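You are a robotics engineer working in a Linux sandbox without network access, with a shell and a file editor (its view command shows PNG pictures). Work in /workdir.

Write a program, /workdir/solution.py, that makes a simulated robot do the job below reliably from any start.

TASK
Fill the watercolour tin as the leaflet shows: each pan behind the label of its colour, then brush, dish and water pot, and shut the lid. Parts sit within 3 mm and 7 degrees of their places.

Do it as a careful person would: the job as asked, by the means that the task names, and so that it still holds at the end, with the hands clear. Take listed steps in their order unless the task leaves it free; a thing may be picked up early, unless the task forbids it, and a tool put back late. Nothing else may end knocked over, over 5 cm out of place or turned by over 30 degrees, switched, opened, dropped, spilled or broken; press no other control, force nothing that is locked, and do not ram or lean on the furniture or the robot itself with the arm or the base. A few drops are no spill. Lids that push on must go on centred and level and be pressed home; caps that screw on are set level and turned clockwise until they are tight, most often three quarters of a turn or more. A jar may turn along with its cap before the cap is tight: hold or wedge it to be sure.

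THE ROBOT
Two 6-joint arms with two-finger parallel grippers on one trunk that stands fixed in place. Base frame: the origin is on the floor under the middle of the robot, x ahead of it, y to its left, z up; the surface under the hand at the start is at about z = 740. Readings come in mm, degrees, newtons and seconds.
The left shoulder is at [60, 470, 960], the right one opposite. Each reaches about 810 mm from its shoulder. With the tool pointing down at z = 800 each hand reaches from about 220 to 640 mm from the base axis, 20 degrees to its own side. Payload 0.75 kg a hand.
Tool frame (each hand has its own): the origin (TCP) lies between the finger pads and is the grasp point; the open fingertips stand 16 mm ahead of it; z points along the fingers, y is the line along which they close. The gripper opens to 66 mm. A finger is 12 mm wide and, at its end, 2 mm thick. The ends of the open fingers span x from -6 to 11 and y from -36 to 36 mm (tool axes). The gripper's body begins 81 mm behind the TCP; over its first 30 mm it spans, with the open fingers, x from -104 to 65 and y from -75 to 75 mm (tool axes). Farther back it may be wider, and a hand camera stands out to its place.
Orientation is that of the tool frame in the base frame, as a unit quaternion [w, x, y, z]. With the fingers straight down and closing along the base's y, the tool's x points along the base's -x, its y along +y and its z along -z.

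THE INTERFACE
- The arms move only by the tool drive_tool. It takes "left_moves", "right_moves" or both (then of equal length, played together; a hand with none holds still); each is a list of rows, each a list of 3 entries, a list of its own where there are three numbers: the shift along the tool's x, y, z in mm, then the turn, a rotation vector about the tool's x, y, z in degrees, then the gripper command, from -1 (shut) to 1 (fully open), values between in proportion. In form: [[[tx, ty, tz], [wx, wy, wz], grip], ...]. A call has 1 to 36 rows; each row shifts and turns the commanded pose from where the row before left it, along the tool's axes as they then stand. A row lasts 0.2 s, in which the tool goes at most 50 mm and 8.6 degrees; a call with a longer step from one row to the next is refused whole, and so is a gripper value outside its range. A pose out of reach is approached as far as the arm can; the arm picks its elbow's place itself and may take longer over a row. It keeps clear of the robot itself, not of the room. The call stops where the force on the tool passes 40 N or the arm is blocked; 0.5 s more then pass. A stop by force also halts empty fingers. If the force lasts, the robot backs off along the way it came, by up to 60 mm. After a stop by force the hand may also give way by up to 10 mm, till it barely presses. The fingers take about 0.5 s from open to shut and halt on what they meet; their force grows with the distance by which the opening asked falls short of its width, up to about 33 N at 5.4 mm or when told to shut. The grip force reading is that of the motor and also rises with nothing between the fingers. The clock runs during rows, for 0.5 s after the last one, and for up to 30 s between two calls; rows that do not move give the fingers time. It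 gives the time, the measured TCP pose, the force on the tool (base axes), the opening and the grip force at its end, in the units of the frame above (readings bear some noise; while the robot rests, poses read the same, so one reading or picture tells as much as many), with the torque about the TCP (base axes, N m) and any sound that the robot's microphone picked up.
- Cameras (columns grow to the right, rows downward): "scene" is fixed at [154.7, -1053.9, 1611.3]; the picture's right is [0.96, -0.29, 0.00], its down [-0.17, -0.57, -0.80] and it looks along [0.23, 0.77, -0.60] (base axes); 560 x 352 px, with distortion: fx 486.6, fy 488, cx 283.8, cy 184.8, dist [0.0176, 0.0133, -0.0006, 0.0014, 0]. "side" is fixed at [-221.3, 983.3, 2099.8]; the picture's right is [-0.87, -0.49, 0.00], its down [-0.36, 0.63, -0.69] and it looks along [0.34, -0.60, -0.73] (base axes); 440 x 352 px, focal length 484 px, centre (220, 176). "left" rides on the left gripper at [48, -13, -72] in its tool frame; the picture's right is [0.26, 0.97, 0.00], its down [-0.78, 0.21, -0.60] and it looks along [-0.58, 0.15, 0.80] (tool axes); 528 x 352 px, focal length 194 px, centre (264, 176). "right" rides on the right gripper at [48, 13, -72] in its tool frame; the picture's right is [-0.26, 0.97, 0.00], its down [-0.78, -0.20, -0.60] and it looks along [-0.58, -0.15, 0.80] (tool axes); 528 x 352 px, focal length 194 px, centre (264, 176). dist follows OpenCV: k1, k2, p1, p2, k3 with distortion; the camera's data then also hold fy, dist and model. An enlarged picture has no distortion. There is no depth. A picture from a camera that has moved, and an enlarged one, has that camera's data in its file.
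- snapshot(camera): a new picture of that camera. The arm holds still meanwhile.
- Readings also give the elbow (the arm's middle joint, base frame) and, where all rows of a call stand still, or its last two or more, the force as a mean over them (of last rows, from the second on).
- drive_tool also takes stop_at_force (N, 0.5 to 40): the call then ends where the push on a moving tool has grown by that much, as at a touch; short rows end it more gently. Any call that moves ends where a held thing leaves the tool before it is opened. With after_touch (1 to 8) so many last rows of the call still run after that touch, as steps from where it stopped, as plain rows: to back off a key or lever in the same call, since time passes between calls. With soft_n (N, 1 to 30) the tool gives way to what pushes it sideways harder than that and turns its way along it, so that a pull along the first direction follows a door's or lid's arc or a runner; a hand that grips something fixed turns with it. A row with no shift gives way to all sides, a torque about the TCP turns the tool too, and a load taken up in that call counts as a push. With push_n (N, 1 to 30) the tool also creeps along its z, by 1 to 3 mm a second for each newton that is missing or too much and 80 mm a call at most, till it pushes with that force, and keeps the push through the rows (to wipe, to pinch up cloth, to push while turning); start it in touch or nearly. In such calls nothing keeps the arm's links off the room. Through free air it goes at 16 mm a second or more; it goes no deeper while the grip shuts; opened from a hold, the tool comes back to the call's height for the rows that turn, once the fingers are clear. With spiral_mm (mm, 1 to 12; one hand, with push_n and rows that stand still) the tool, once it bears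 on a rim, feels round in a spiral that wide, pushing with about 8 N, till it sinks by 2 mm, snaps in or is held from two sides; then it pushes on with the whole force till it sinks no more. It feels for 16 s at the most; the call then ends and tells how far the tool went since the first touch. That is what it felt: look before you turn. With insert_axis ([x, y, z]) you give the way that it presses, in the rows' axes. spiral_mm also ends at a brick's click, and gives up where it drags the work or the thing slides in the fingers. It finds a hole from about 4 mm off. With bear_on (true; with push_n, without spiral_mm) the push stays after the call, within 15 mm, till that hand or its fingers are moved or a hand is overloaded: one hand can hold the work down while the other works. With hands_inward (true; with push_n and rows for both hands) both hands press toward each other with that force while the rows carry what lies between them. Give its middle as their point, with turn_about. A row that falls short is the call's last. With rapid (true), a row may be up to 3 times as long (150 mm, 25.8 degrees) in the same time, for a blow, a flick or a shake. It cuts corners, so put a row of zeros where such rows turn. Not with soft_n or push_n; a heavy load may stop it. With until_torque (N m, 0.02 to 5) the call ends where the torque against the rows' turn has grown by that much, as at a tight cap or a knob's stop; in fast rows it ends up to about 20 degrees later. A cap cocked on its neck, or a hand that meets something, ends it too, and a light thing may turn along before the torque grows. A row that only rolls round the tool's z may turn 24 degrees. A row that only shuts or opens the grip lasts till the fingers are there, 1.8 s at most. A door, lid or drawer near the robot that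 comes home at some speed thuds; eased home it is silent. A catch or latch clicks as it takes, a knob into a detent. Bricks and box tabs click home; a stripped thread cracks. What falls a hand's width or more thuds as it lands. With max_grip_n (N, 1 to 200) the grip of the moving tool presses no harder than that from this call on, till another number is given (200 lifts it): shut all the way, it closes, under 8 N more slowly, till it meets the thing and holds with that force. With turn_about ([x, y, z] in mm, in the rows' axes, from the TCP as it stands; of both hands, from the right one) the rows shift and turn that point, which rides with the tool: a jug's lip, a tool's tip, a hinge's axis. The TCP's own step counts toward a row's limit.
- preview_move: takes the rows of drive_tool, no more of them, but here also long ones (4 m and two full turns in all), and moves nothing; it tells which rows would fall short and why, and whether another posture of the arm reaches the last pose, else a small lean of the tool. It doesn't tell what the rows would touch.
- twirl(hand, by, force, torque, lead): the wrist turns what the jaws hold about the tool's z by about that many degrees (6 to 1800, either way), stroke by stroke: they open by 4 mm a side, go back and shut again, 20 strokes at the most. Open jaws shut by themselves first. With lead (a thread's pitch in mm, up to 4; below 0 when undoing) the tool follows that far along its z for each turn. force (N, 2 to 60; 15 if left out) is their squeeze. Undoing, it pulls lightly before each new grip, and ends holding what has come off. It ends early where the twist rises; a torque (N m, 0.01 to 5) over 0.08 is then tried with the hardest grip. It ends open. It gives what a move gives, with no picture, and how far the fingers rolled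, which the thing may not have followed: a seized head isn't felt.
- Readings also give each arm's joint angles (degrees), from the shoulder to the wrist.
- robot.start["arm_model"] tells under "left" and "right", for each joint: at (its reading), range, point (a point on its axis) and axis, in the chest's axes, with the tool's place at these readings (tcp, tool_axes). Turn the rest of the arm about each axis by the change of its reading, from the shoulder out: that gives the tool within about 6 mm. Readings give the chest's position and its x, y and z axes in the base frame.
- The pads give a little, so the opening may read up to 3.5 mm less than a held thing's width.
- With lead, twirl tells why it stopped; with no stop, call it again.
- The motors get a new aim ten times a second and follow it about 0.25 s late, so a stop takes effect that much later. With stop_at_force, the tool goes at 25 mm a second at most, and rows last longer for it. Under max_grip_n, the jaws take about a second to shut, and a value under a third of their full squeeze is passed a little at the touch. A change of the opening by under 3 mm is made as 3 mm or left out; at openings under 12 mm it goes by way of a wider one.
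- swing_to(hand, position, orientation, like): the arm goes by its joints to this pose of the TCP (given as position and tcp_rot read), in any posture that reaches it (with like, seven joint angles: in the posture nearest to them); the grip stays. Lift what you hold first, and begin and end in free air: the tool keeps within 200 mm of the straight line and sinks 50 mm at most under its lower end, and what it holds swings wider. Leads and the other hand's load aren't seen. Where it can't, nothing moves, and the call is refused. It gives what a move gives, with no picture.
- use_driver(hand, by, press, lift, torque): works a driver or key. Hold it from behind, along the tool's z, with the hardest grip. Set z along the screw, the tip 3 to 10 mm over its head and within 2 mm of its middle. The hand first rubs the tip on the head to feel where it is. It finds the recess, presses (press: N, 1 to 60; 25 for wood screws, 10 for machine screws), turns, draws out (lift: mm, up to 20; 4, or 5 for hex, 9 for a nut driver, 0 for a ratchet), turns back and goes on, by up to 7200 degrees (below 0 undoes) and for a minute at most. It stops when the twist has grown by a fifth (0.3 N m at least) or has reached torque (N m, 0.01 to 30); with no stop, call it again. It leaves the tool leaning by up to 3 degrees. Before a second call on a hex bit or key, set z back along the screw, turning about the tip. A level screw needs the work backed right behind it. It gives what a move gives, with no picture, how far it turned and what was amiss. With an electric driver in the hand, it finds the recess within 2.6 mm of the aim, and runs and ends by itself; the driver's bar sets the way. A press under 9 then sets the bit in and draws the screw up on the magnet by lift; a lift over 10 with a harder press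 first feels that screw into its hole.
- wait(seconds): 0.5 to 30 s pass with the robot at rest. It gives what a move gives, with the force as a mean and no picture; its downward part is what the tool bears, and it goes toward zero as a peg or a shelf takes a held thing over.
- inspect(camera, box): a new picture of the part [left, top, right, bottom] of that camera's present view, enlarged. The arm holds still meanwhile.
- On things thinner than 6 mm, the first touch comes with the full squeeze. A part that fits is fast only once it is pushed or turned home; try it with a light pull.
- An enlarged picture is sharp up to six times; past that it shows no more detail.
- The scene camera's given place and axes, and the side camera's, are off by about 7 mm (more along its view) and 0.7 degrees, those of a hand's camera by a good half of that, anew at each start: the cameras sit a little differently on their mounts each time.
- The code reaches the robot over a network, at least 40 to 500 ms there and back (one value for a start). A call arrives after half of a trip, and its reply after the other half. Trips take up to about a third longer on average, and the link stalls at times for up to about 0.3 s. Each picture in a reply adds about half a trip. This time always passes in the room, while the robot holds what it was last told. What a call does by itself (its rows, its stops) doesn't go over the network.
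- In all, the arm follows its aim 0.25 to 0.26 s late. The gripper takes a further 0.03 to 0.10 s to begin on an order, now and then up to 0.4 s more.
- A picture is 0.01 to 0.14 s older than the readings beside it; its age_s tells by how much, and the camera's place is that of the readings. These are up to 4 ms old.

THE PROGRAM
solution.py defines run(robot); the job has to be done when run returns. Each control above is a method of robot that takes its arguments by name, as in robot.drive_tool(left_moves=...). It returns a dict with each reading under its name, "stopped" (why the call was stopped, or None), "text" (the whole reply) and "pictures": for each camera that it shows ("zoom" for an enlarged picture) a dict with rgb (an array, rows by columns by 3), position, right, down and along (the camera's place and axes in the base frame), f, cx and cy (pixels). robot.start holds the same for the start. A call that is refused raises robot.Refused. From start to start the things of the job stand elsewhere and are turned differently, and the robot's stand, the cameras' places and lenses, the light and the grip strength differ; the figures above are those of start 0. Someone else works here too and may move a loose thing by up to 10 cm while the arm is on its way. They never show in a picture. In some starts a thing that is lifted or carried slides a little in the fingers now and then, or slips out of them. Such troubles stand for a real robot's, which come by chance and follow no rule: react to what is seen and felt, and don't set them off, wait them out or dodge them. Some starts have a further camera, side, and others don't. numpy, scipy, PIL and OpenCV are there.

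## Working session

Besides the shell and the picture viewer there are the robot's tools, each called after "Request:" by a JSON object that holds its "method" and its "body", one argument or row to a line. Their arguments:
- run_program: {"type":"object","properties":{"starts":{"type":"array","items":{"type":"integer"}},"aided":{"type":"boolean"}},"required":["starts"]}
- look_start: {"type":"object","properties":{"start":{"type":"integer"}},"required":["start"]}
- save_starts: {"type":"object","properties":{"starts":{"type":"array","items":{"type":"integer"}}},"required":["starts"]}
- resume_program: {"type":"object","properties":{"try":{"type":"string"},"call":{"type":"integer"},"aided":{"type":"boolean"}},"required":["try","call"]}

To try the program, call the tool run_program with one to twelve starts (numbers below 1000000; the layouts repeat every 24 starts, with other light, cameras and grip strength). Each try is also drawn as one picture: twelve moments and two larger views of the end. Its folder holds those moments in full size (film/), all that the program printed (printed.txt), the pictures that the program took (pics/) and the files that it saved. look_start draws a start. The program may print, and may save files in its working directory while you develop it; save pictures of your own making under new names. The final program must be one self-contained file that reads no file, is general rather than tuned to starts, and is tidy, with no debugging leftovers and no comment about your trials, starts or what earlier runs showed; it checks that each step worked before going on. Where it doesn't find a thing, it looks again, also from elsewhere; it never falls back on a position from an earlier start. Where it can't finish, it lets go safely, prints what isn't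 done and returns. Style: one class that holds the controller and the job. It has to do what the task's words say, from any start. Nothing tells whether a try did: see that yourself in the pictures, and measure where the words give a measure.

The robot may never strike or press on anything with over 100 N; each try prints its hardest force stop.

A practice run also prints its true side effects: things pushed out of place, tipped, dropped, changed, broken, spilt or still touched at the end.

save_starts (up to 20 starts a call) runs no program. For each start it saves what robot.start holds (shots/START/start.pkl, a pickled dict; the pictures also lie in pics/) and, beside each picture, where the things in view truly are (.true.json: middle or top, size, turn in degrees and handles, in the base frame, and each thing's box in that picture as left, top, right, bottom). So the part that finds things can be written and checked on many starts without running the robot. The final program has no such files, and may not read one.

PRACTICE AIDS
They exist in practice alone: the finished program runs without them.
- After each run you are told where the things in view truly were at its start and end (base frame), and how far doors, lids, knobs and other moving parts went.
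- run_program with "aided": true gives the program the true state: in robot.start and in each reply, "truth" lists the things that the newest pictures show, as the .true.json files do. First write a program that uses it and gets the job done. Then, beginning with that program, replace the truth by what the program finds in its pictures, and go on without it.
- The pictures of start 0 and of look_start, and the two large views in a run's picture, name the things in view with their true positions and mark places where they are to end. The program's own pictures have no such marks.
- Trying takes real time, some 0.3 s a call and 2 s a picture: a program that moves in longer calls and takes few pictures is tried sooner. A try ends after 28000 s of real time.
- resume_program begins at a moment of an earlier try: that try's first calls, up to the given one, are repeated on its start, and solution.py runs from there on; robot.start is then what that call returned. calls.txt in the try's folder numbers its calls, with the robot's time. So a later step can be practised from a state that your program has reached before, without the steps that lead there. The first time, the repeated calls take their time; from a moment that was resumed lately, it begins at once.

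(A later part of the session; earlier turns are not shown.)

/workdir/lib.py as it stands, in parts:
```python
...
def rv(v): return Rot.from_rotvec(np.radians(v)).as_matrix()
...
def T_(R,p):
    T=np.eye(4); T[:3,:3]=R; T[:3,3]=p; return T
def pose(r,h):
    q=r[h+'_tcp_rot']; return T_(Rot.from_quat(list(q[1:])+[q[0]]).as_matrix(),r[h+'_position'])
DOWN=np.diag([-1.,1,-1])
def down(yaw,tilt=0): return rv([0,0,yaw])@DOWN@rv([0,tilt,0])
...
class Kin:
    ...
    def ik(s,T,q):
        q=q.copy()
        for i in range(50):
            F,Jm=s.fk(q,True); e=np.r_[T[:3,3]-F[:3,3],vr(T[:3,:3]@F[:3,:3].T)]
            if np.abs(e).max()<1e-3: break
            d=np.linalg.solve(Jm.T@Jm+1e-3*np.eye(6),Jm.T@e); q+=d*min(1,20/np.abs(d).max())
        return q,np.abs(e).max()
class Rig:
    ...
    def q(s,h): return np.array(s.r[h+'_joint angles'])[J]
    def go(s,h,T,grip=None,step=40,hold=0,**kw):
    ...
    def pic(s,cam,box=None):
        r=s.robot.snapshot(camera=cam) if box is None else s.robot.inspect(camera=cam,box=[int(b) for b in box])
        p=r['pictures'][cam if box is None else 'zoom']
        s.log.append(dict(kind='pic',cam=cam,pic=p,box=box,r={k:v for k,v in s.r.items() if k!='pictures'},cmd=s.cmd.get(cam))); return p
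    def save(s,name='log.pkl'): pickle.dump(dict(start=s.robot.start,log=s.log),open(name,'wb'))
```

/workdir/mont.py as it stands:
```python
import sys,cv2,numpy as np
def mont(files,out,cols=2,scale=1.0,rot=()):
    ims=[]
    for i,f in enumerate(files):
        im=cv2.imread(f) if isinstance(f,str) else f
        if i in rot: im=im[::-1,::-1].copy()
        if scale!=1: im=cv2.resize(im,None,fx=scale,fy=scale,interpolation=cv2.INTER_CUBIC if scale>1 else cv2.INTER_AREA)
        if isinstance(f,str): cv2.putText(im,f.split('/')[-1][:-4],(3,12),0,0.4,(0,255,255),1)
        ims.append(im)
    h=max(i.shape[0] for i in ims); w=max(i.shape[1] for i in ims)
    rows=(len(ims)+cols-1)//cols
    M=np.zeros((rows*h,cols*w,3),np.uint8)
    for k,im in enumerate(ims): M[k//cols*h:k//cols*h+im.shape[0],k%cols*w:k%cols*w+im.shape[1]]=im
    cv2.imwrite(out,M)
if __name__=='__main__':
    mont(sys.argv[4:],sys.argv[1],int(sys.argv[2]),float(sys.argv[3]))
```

View /workdir/pics/m.png

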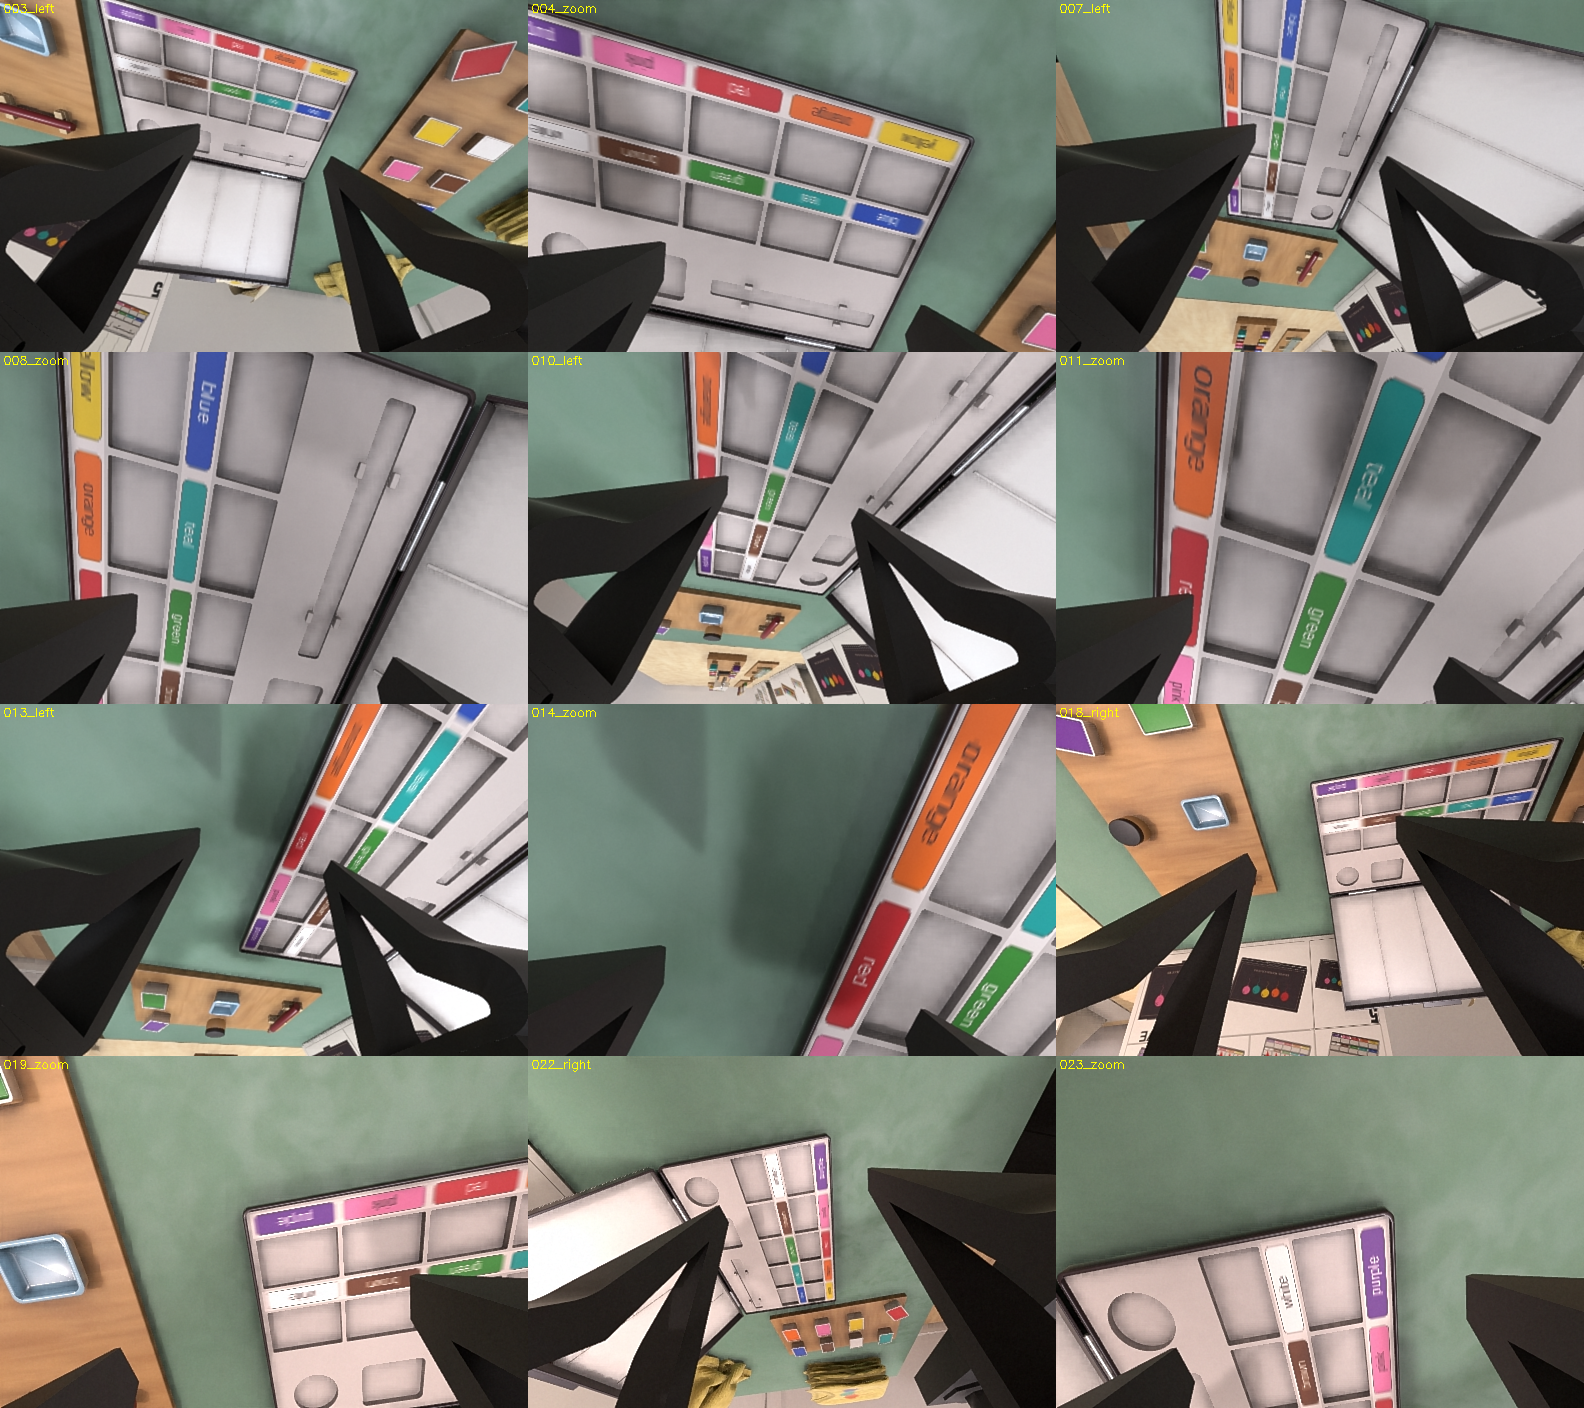

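```bash
cd /workdir; cat > model0.py <<'E'
from lib import *
import cv2
from scipy.optimize import least_squares
L=pickle.load(open('runs/004_start1/log.pkl','rb'))
P=[e for e in L['log'] if e['kind']=='pic']
for i,e in enumerate(P): print(i,e['cam'],e['box'],e['pic']['f'],e['pic']['cx'],e['pic']['cy'],e['pic']['rgb'].shape)
for i in (1,3,11): cv2.imwrite(f'pics/z{i}.png',cv2.resize(P[i]['pic']['rgb'][...,::-1],None,fx=2.5,fy=2.5,interpolation=cv2.INTER_CUBIC))
E
python3 model0.py
```

```text
0 left None 194.0 264.0 176.0 (352, 528, 3)
1 left [130, 0, 400, 180] 379.4 262.0 344.2 (352, 528, 3)
2 left None 194.0 264.0 176.0 (352, 528, 3)
3 left [130, 0, 400, 180] 379.4 262.0 344.2 (352, 528, 3)
4 left None 194.0 264.0 176.0 (352, 528, 3)
5 left [130, 0, 400, 180] 379.4 262.0 344.2 (352, 528, 3)
6 left None 194.0 264.0 176.0 (352, 528, 3)
7 left [130, 0, 400, 180] 379.4 262.0 344.2 (352, 528, 3)
8 right None 194.0 264.0 176.0 (352, 528, 3)
9 right [130, 0, 400, 180] 379.4 262.0 344.2 (352, 528, 3)
10 right None 194.0 264.0 176.0 (352, 528, 3)
11 right [130, 0, 400, 180] 379.4 262.0 344.2 (352, 528, 3)
12 right None 194.0 264.0 176.0 (352, 528, 3)
13 right [130, 0, 400, 180] 379.4 262.0 344.2 (352, 528, 3)
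14 right None 194.0 264.0 176.0 (352, 528, 3)
15 right [130, 0, 400, 180] 379.4 262.0 344.2 (352, 528, 3)
16 right None 194.0 264.0 176.0 (352, 528, 3)
```

View /workdir/pics/z1.png

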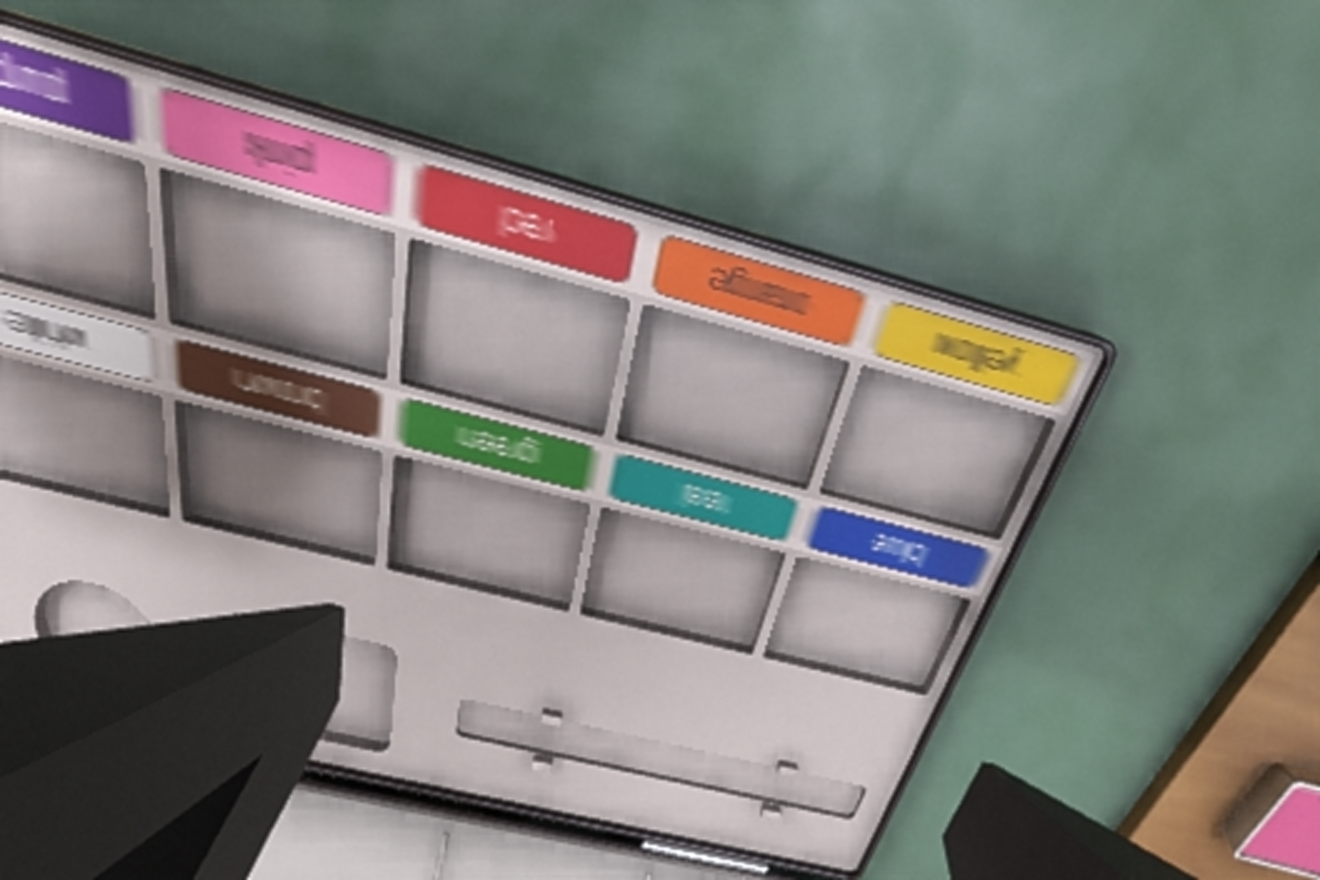

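```bash
cd /workdir; cat > model1.py <<'E'
from lib import *
import cv2
from scipy.optimize import least_squares
L=pickle.load(open('runs/004_start1/log.pkl','rb'))
P=[e for e in L['log'] if e['kind']=='pic']
W={(3,0):[(160,168),(396,232),(385,378),(172,322)],(2,0):[(410,238),(631,298),(602,435),(400,383)],(1,0):[(644,303),(848,360),(807,488),(616,439)],(0,0):[(862,365),(1056,418),(1000,538),(820,492)],
(3,1):[(175,400),(382,450),(375,565),(183,521)],(2,1):[(396,456),(590,503),(570,611),(387,568)],(1,1):[(602,507),(785,553),(754,654),(581,614)],(0,1):[(797,555),(970,597),(926,694),(764,656)]}
p=P[1]['pic']
def proj(p,T,X):
    Y=X@T[:3,:3].T+T[:3,3]; return np.c_[p['f']*Y[:,0]/Y[:,2]+p['cx'],p['f']*Y[:,1]/Y[:,2]+p['cy']]
C=T_(np.c_[p['right'],p['down'],p['along']],p['position'])
T0=np.linalg.inv(C)@T_(rv([0,0,-86]),[413,-17,752])
def f(x):
    w,d,rs=x[6:9]; T=T0@T_(rv(x[:3]),x[3:6]); r=[]
    for (i,j),c in W.items():
        X=np.array([[(i-2)*50.5+a*w/2,-44+j*rs+b*d/2,0] for a,b in((1,-1),(-1,-1),(-1,1),(1,1))])
        r.append((proj(p,T,X)-(np.array(c)+.5)/2.5).ravel())
    return np.concatenate(r)
s=least_squares(f,[0,0,0,0,0,0,48,29,45]); print(s.x,np.std(s.fun))
T=T0@T_(rv(s.x[:3]),s.x[3:6])
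k=5; xs,ys=np.meshgrid(np.arange(-140,140,1/k),np.arange(90,-90,-1/k))
uv=proj(p,T,np.c_[xs.ravel(),ys.ravel(),0*xs.ravel()]).reshape(xs.shape+(2,)).astype('f4')-.5
im=cv2.remap(p['rgb'][...,::-1],uv[...,0],uv[...,1],cv2.INTER_CUBIC)
for x in range(-140,140,10): cv2.line(im,((x+140)*k,0),((x+140)*k,8),(0,255,255)); cv2.putText(im,str(x),((x+140)*k,20),0,.35,(0,255,255))
for y in range(-90,90,10): cv2.line(im,(0,(90-y)*k),(8,(90-y)*k),(0,255,255)); cv2.putText(im,str(y),(10,(90-y)*k),0,.35,(0,255,255))
cv2.imwrite('pics/r.png',im)
E
python3 model1.py
```

```text
[-1.17  0.36  1.14 -6.27 -3.76  1.84 47.31 28.59 44.8 ] 0.2952060623716274
```

View /workdir/pics/r.png

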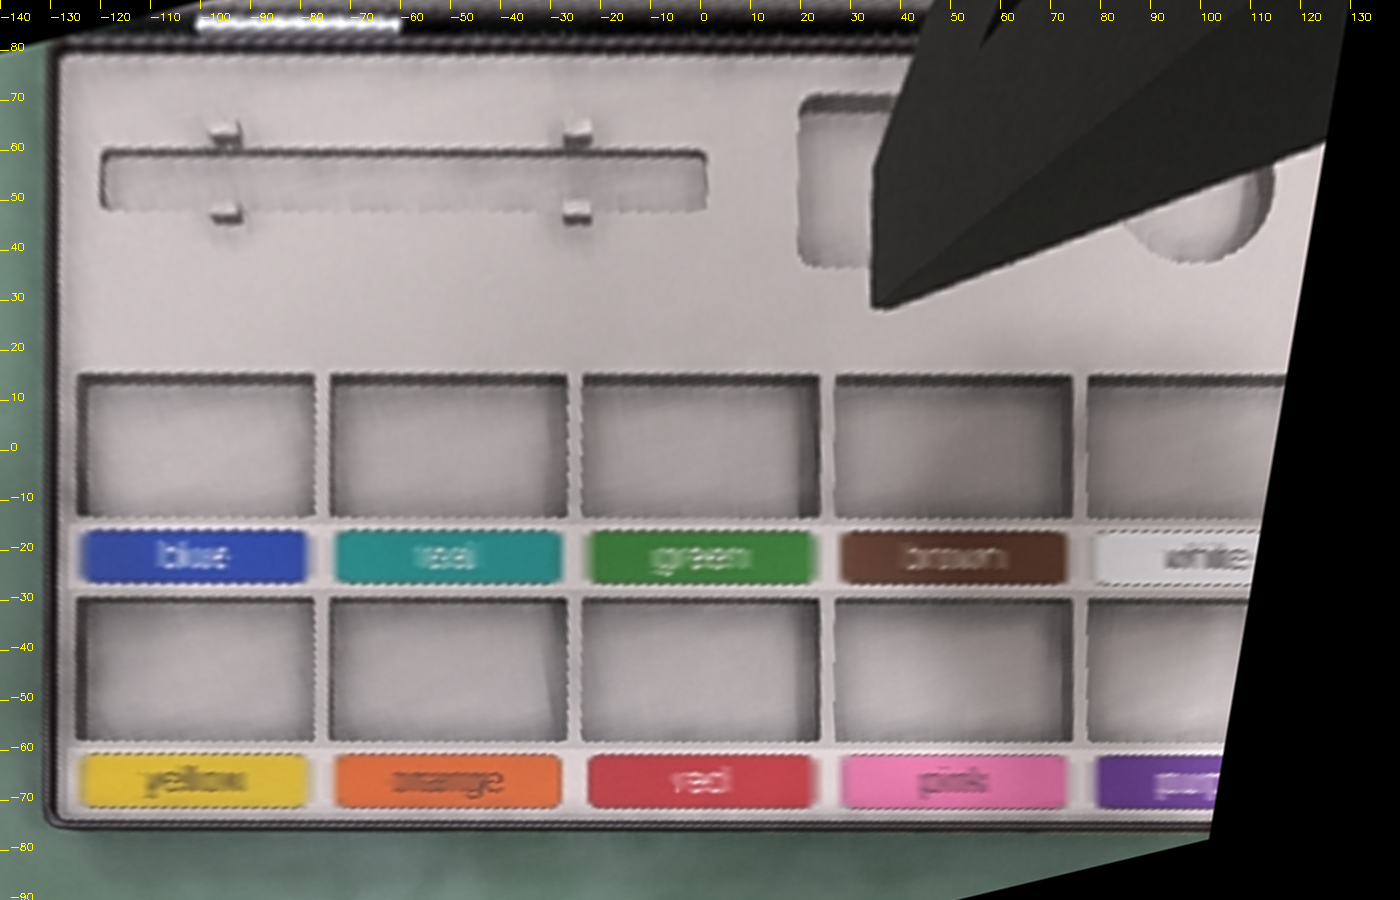

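```bash
cd /workdir; cat >> lib.py <<'E'
def campose(p): return T_(np.c_[p['right'],p['down'],p['along']],p['position'])
def proj(p,T,X):
    Y=np.asarray(X,float)@T[:3,:3].T+T[:3,3]; return np.stack([p['f']*Y[...,0]/Y[...,2]+p['cx'],p['f']*Y[...,1]/Y[...,2]+p['cy']],-1)
inv=np.linalg.inv
E
cat > solution.py <<'E'
import sys; sys.path.insert(0,'/workdir')
from lib import *
def run(robot):
    R=Rig(robot)
    def tr(n): return [t for t in R.r['truth'] if t['name']==n][0]
    M={h:inv(pose(robot.start,h))@campose(robot.start['pictures'][h]) for h in R.cmd}
    P0=dict(f=194,cx=264,cy=176)
    def zoom(h,X,size):
        C=pose(R.r,h)@M[h]; u=proj(P0,inv(C),X); d=(inv(C)@np.r_[X,1])[2]; s=max(size*194/d/2,30)
        u=np.clip(u,[1.5*s,s],[528-1.5*s,352-s])
        R.pic(h,[u[0]-1.5*s,u[1]-s,u[0]+1.5*s,u[1]+s])
    def view(h,X,yaw,tilt,back,size,side=0):
        Rm=down(yaw,tilt); T=T_(Rm,np.array(X)-Rm@[side,0,back]); q,e=R.kin[h].ik(T,R.q(h))
        if e>1: print('unreach',X); return
        R.go(h,T,hold=2); R.pic(h); zoom(h,X,size)
    R.go('left',T_(down(0),[330,300,1000]))
    R.go('right',T_(down(0),[350,-250,950]))
    for g in (1,0.4,-0.1,-1):
        R.go('right',R.cmd['right'],grip=g,hold=4); R.pic('right'); R.pic('right',[170,90,350,210]); print(R.r['right_opening'])
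    R.go('right',R.cmd['right'],grip=1,hold=4)
    for n in ['green refill pan','small blue dish','little water pot']:
        X=np.array(tr(n)['centre'])
        view('right',X,0,0,50,70,5)
        view('right',X,90,0,50,70,-15)
    X=np.array(tr('travel brush')['centre'])
    view('right',X,0,0,70,110,10)
    view('right',X,90,0,70,160,10)
    tin=tr('watercolour tin'); Tt=T_(rv([0,0,tin['yaw']]),tin['centre']); W=lambda p:(Tt@np.r_[p,1])[:3]
    R.go('right',T_(down(90),[420,-150,920]))
    view('right',W([70,40,5]),tin['yaw']+180,-10,80,140,10)
    view('right',W([70,-25,5]),tin['yaw']+180,-10,80,140,10)
    view('right',W([70,-25,5]),tin['yaw']+90,0,80,110,10)
    zoom('right',W([70,55,5]),90); zoom('right',W([0,185,118]),80); zoom('right',W([80,80,10]),60)
    R.go('right',T_(down(0),[300,-300,1000]))
    R.go('left',T_(down(-70),[400,200,920]))
    view('left',W([-70,40,5]),tin['yaw'],-10,80,140,10)
    zoom('left',W([-95,52,5]),40)
    view('left',W([-70,-25,5]),tin['yaw'],-10,80,140,10)
    view('left',W([-70,-25,5]),tin['yaw']+90,0,80,110,10)
    zoom('left',W([-70,55,5]),90)
    R.go('left',T_(down(0),[300,150,920]))
    view('left',W([0,-70,5]),tin['yaw']+90,-15,70,60,-20)
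    R.save()
E
```

```text
(no output)
```

Request:
{"method": "run_program", "body": {
  "starts": [0],
  "aided": true
}}

```text
start 0: the program ran to its end; ended at 102 s after 66 calls; force stops 0; side effects: none; picture: runs/005_start0/film.png
truly, at the start (base frame, mm): watercolour tin middle [475.0, 2.0, 747.0], turned -72.0 degrees; teal refill pan middle [318.0, 314.0, 756.0], turned -94.0 degrees; red refill pan middle [312.0, 230.0, 756.0], turned -94.0 degrees; white refill pan middle [380.0, 310.0, 756.0], turned -94.0 degrees; yellow refill pan middle [374.0, 226.0, 756.0], turned -94.0 degrees; brown refill pan middle [441.0, 306.0, 756.0], turned -94.0 degrees; pink refill pan middle [436.0, 222.0, 756.0], turned -94.0 degrees; blue refill pan middle [521.0, 307.0, 756.0], turned -160.0 degrees; orange refill pan middle [498.0, 218.0, 756.0], turned -94.0 degrees; green refill pan middle [334.0, -222.0, 756.0], turned -96.0 degrees; purple refill pan middle [320.0, -294.0, 756.0], turned -7.0 degrees; travel brush middle [515.0, -279.0, 760.0], turned -5.0 degrees; small blue dish middle [421.0, -232.0, 756.0], turned -96.0 degrees; little water pot middle [413.0, -299.0, 758.0], turned 73.0 degrees; pan board middle [408.0, 266.0, 744.0], turned -94.0 degrees; watercolour tin lid middle [614.0, 47.0, 802.0], turned to 135.0 degrees (shut 0.0, open 135.0)
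truly, at the end (base frame, mm): watercolour tin middle [475.0, 2.0, 747.0], turned -72.0 degrees; teal refill pan middle [318.0, 314.0, 756.0], turned -94.0 degrees; red refill pan middle [312.0, 230.0, 756.0], turned -94.0 degrees; white refill pan middle [380.0, 310.0, 756.0], turned -94.0 degrees; yellow refill pan middle [374.0, 226.0, 756.0], turned -94.0 degrees; brown refill pan middle [441.0, 306.0, 756.0], turned -94.0 degrees; pink refill pan middle [436.0, 222.0, 756.0], turned -94.0 degrees; blue refill pan middle [521.0, 307.0, 756.0], turned -160.0 degrees; orange refill pan middle [498.0, 218.0, 756.0], turned -94.0 degrees; green refill pan middle [334.0, -222.0, 756.0], turned -96.0 degrees; purple refill pan middle [320.0, -294.0, 756.0], turned -7.0 degrees; travel brush middle [515.0, -279.0, 760.0], turned -5.0 degrees; small blue dish middle [421.0, -232.0, 756.0], turned -96.0 degrees; little water pot middle [413.0, -299.0, 758.0], turned 73.0 degrees; watercolour tin lid middle [614.0, 47.0, 802.0], turned to 135.0 degrees (shut 0.0, open 135.0); brush board middle [422.0, -274.0, 749.0], turned -96.0 degrees
truly, parts that move: watercolour tin lid turns from 0 (shut) to 135 (open) degrees: 135 at the start, 135 to 135 on the way, 135 at the end
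65.9
46.1
30.1
0.0
unreach [534.67 -52.21 752.  ]
```

```bash
cd /workdir; python3 -c "
from mont import *
import glob
f=sorted(glob.glob('runs/005_start0/pics/*zoom.png')); print(len(f))
mont(f[:12],'pics/m.png',3,1.0); mont(f[12:],'pics/m2.png',3,1.0)
"
```

```text
23
```

View /workdir/pics/m.png

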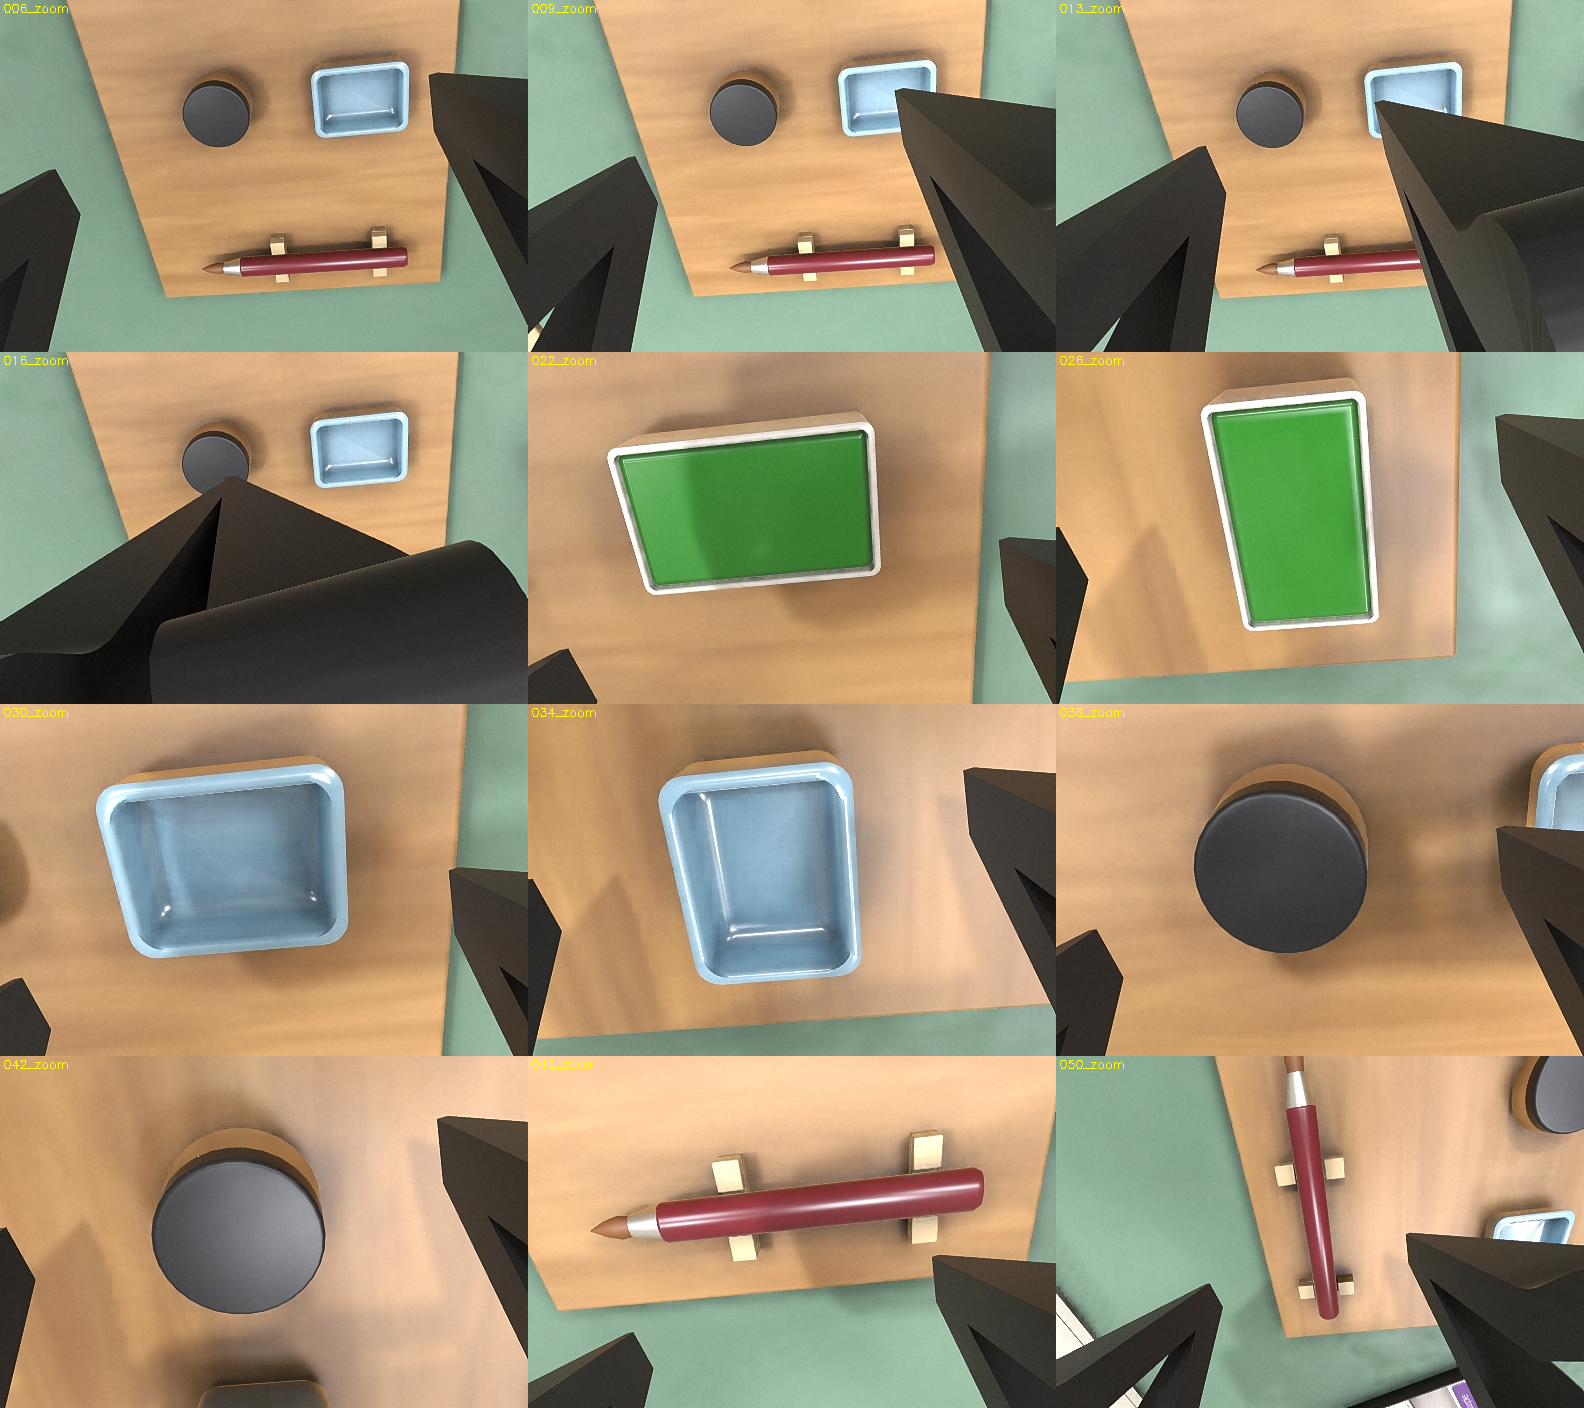

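View /workdir/pics/m2.png

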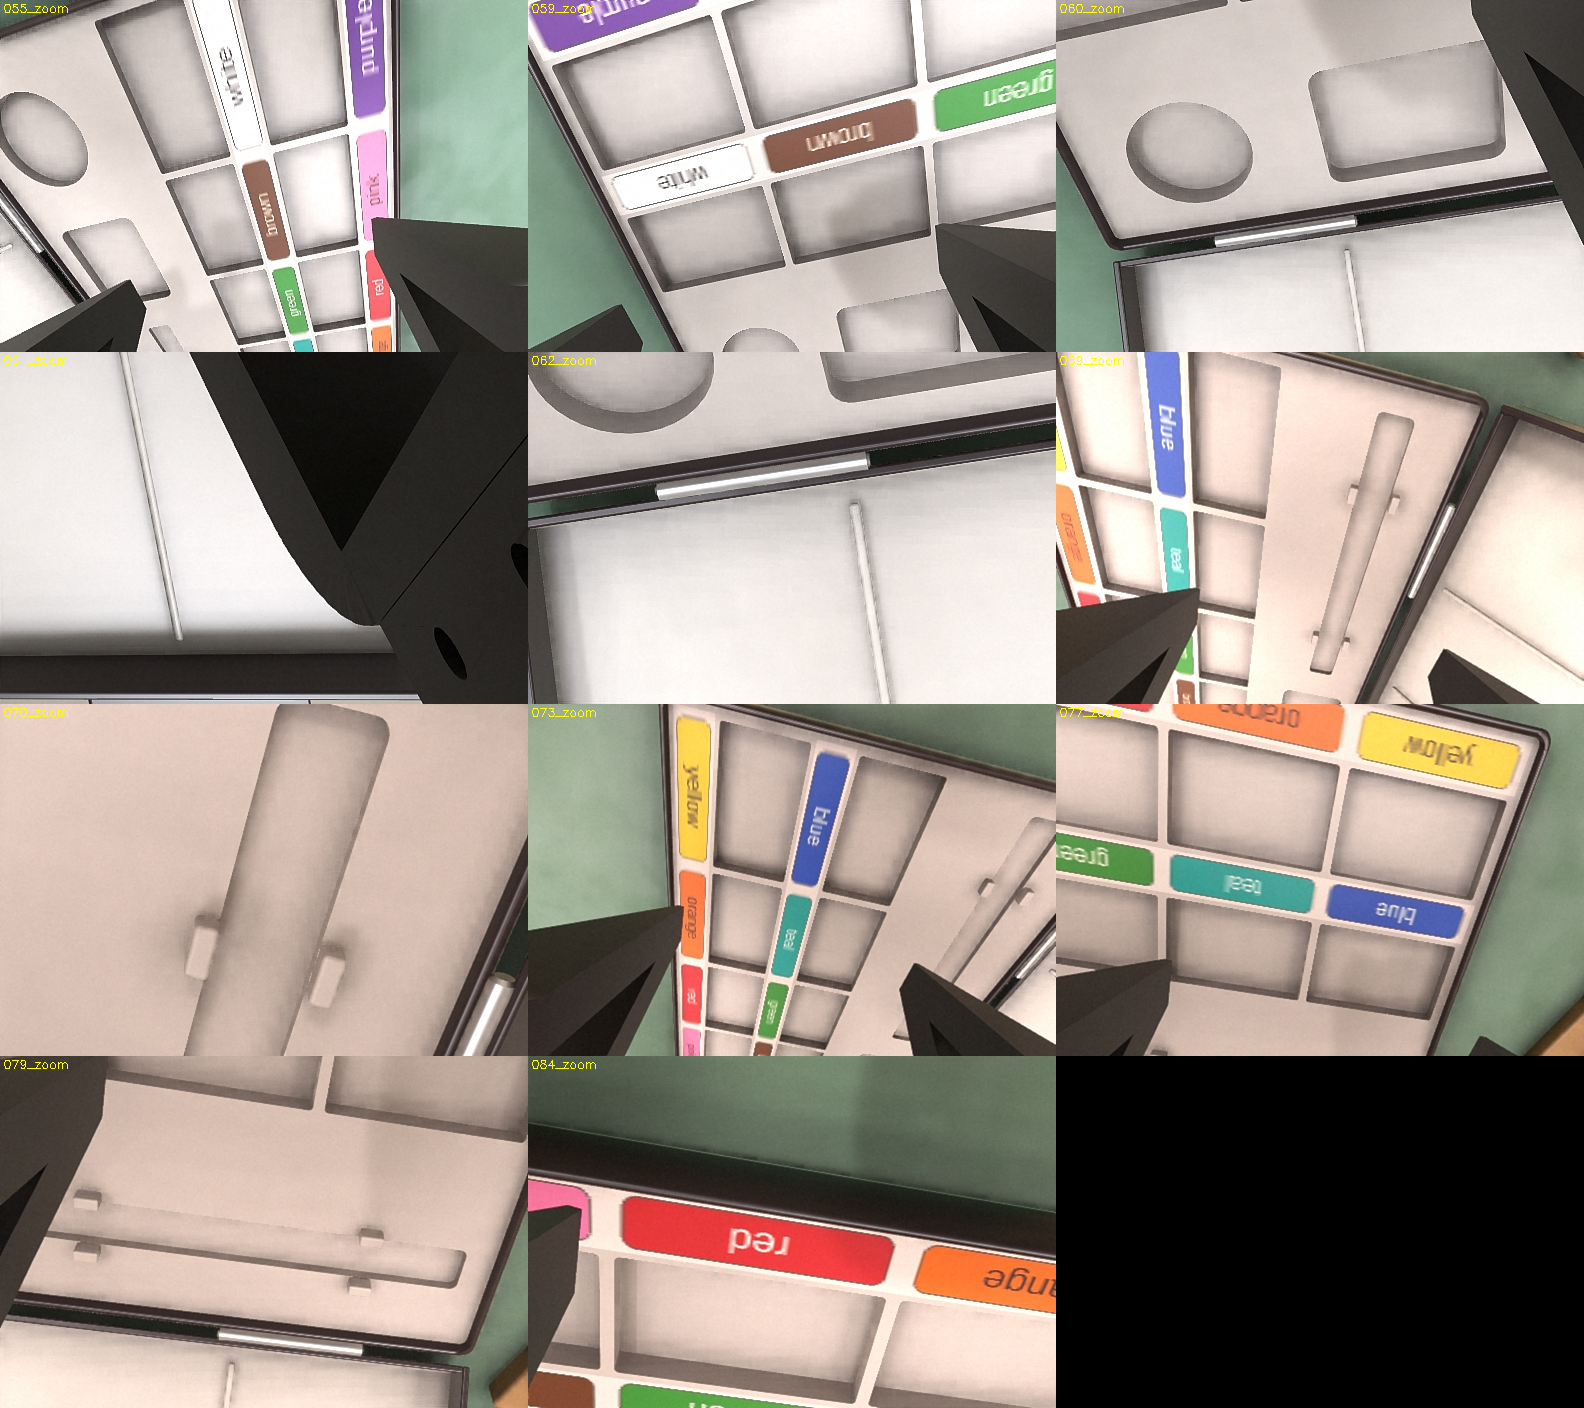

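```bash
cd /workdir; python3 -c "
from mont import *
from lib import *
L=pickle.load(open('runs/005_start0/log.pkl','rb'))
P=[e for e in L['log'] if e['kind']=='pic']
g=lambda im:(255*(im[...,::-1]/255.)**0.55).astype('uint8')
mont([g(P[i]['pic']['rgb']) for i in (0,2,4,6)],'pics/m.png',2,1.5)
for i,e in enumerate(P): print(i,e['cam'],e['box'],e['pic']['f'],e['pic']['cx'],e['pic']['cy'],e['r'][e['cam']+'_opening'],end=' | ')
"
```

```text
0 right None 194.0 264.0 176.0 65.9 | 1 right [170, 90, 350, 210] 569.1 275.7 252.3 65.9 | 2 right None 194.0 264.0 176.0 46.1 | 3 right [170, 90, 350, 210] 569.1 275.7 252.3 46.1 | 4 right None 194.0 264.0 176.0 30.1 | 5 right [170, 90, 350, 210] 569.1 275.7 252.3 30.1 | 6 right None 194.0 264.0 176.0 0.0 | 7 right [170, 90, 350, 210] 569.1 275.7 252.3 0.0 | 8 right None 194.0 264.0 176.0 65.9 | 9 right [np.float64(177.5550751108135), np.float64(60.4133113967144), np.float64(333.85164932219334), np.float64(164.6110275376343)] 656.7 294.5 392.6 65.9 | 10 right None 194.0 264.0 176.0 65.9 | 11 right [np.float64(188.59446218154056), np.float64(97.00415189454515), np.float64(342.48862308555164), np.float64(199.60025916388582)] 665.2 260.6 272.0 65.9 | 12 right None 194.0 264.0 176.0 65.9 | 13 right [np.float64(183.2672027351372), np.float64(66.8997494092175), np.float64(339.6610519699984), np.float64(171.16231556579163)] 650.4 274.1 368.8 65.9 | 14 right None 194.0 264.0 176.0 65.9 | 15 right [np.float64(188.67200150899802), np.float64(96.78259358854253), np.float64(343.88098731249625), np.float64(200.2552507908747)] 656.7 258.9 270.8 65.9 | 16 right None 194.0 264.0 176.0 65.9 | 17 right [np.float64(176.49346479100296), np.float64(76.36406818825336), np.float64(344.21148118450293), np.float64(188.17607911725335)] 609.8 276.6 314.3 65.9 |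 18 right None 194.0 264.0 176.0 65.9 | 19 right [np.float64(187.06559331484084), np.float64(97.17667757882728), np.float64(343.7692536554056), np.float64(201.6457844725371)] 656.7 260.6 267.4 65.9 | 20 right None 194.0 264.0 176.0 65.9 | 21 right [np.float64(144.6293263691656), np.float64(30.11101957836304), np.float64(369.6171012175713), np.float64(180.1028694773002)] 455.3 281.6 342.6 65.9 | 22 right None 194.0 264.0 176.0 65.9 | 23 right [np.float64(89.94966391400413), np.float64(0.0), np.float64(432.209404815181), np.float64(228.17316060078457)] 298.7 269.4 270.9 65.9 | 24 right None 194.0 264.0 176.0 65.9 | 25 right [np.float64(120.46896719098447), np.float64(0.0), np.float64(399.89851962875866), np.float64(186.28636829184944)] 367.2 272.5 333.1 65.9 | 26 right None 194.0 264.0 176.0 65.9 | 27 right [np.float64(151.14392313486653), np.float64(24.198923914661265), np.float64(365.9771501402794), np.float64(167.42107525160318)] 477.6 278.8 374.2 65.9 | 28 right [np.float64(212.91496201370649), np.float64(131.68144674542492), np.float64(346.94657108543527), np.float64(221.0358527932441)] 758.8 205.3 176.0 65.9 | 29 right [np.float64(330.02388137850124), np.float64(260.8181723262286), np.float64(466.7966228891583), np.float64(352.0)] 742.3 -248.7 -321.4 65.9 | 30 right [np.float64(230.9293588431036), np.float64(169.20748684729057), np.float64(320.9293588431036), np.float64(229.20748684729057)] 1138.2 199.5 41.1 65.9 | 31 left None 194.0 264.0 176.0 65.9 | 32 left [np.float64(133.99178139172005), np.float64(8.922649134510436), np.float64(406.77509377839766), np.float64(190.77819072562886)] 375.2 253.4 324.9 65.9 | 33 left [np.float64(252.2431867504862), np.float64(40.47787107153236), np.float64(342.2431867504862), np.float64(100.47787107153236)] 1138.2 70.4 797.9 65.9 |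 34 left None 194.0 264.0 176.0 65.9 | 35 left [np.float64(122.88229130335213), np.float64(20.62572082306997), np.float64(411.29703170107933), np.float64(212.9022144215548)] 354.5 259.4 285.6 65.9 | 36 left None 194.0 264.0 176.0 65.9 | 37 left [np.float64(160.99579558590273), np.float64(26.396327340481008), np.float64(376.0359604817666), np.float64(169.75643727105694)] 474.3 254.2 367.9 65.9 | 38 left [np.float64(180.9862547100796), np.float64(133.5220184799324), np.float64(314.98035863577036), np.float64(222.85142109705959)] 764.5 331.0 170.1 65.9 | 39 left None 194.0 264.0 176.0 65.9 | 40 left [np.float64(196.84196854345618), np.float64(98.48161691684751), np.float64(309.3886544488891), np.float64(173.5127408538028)] 906.6 317.7 365.2 65.9 | 
```

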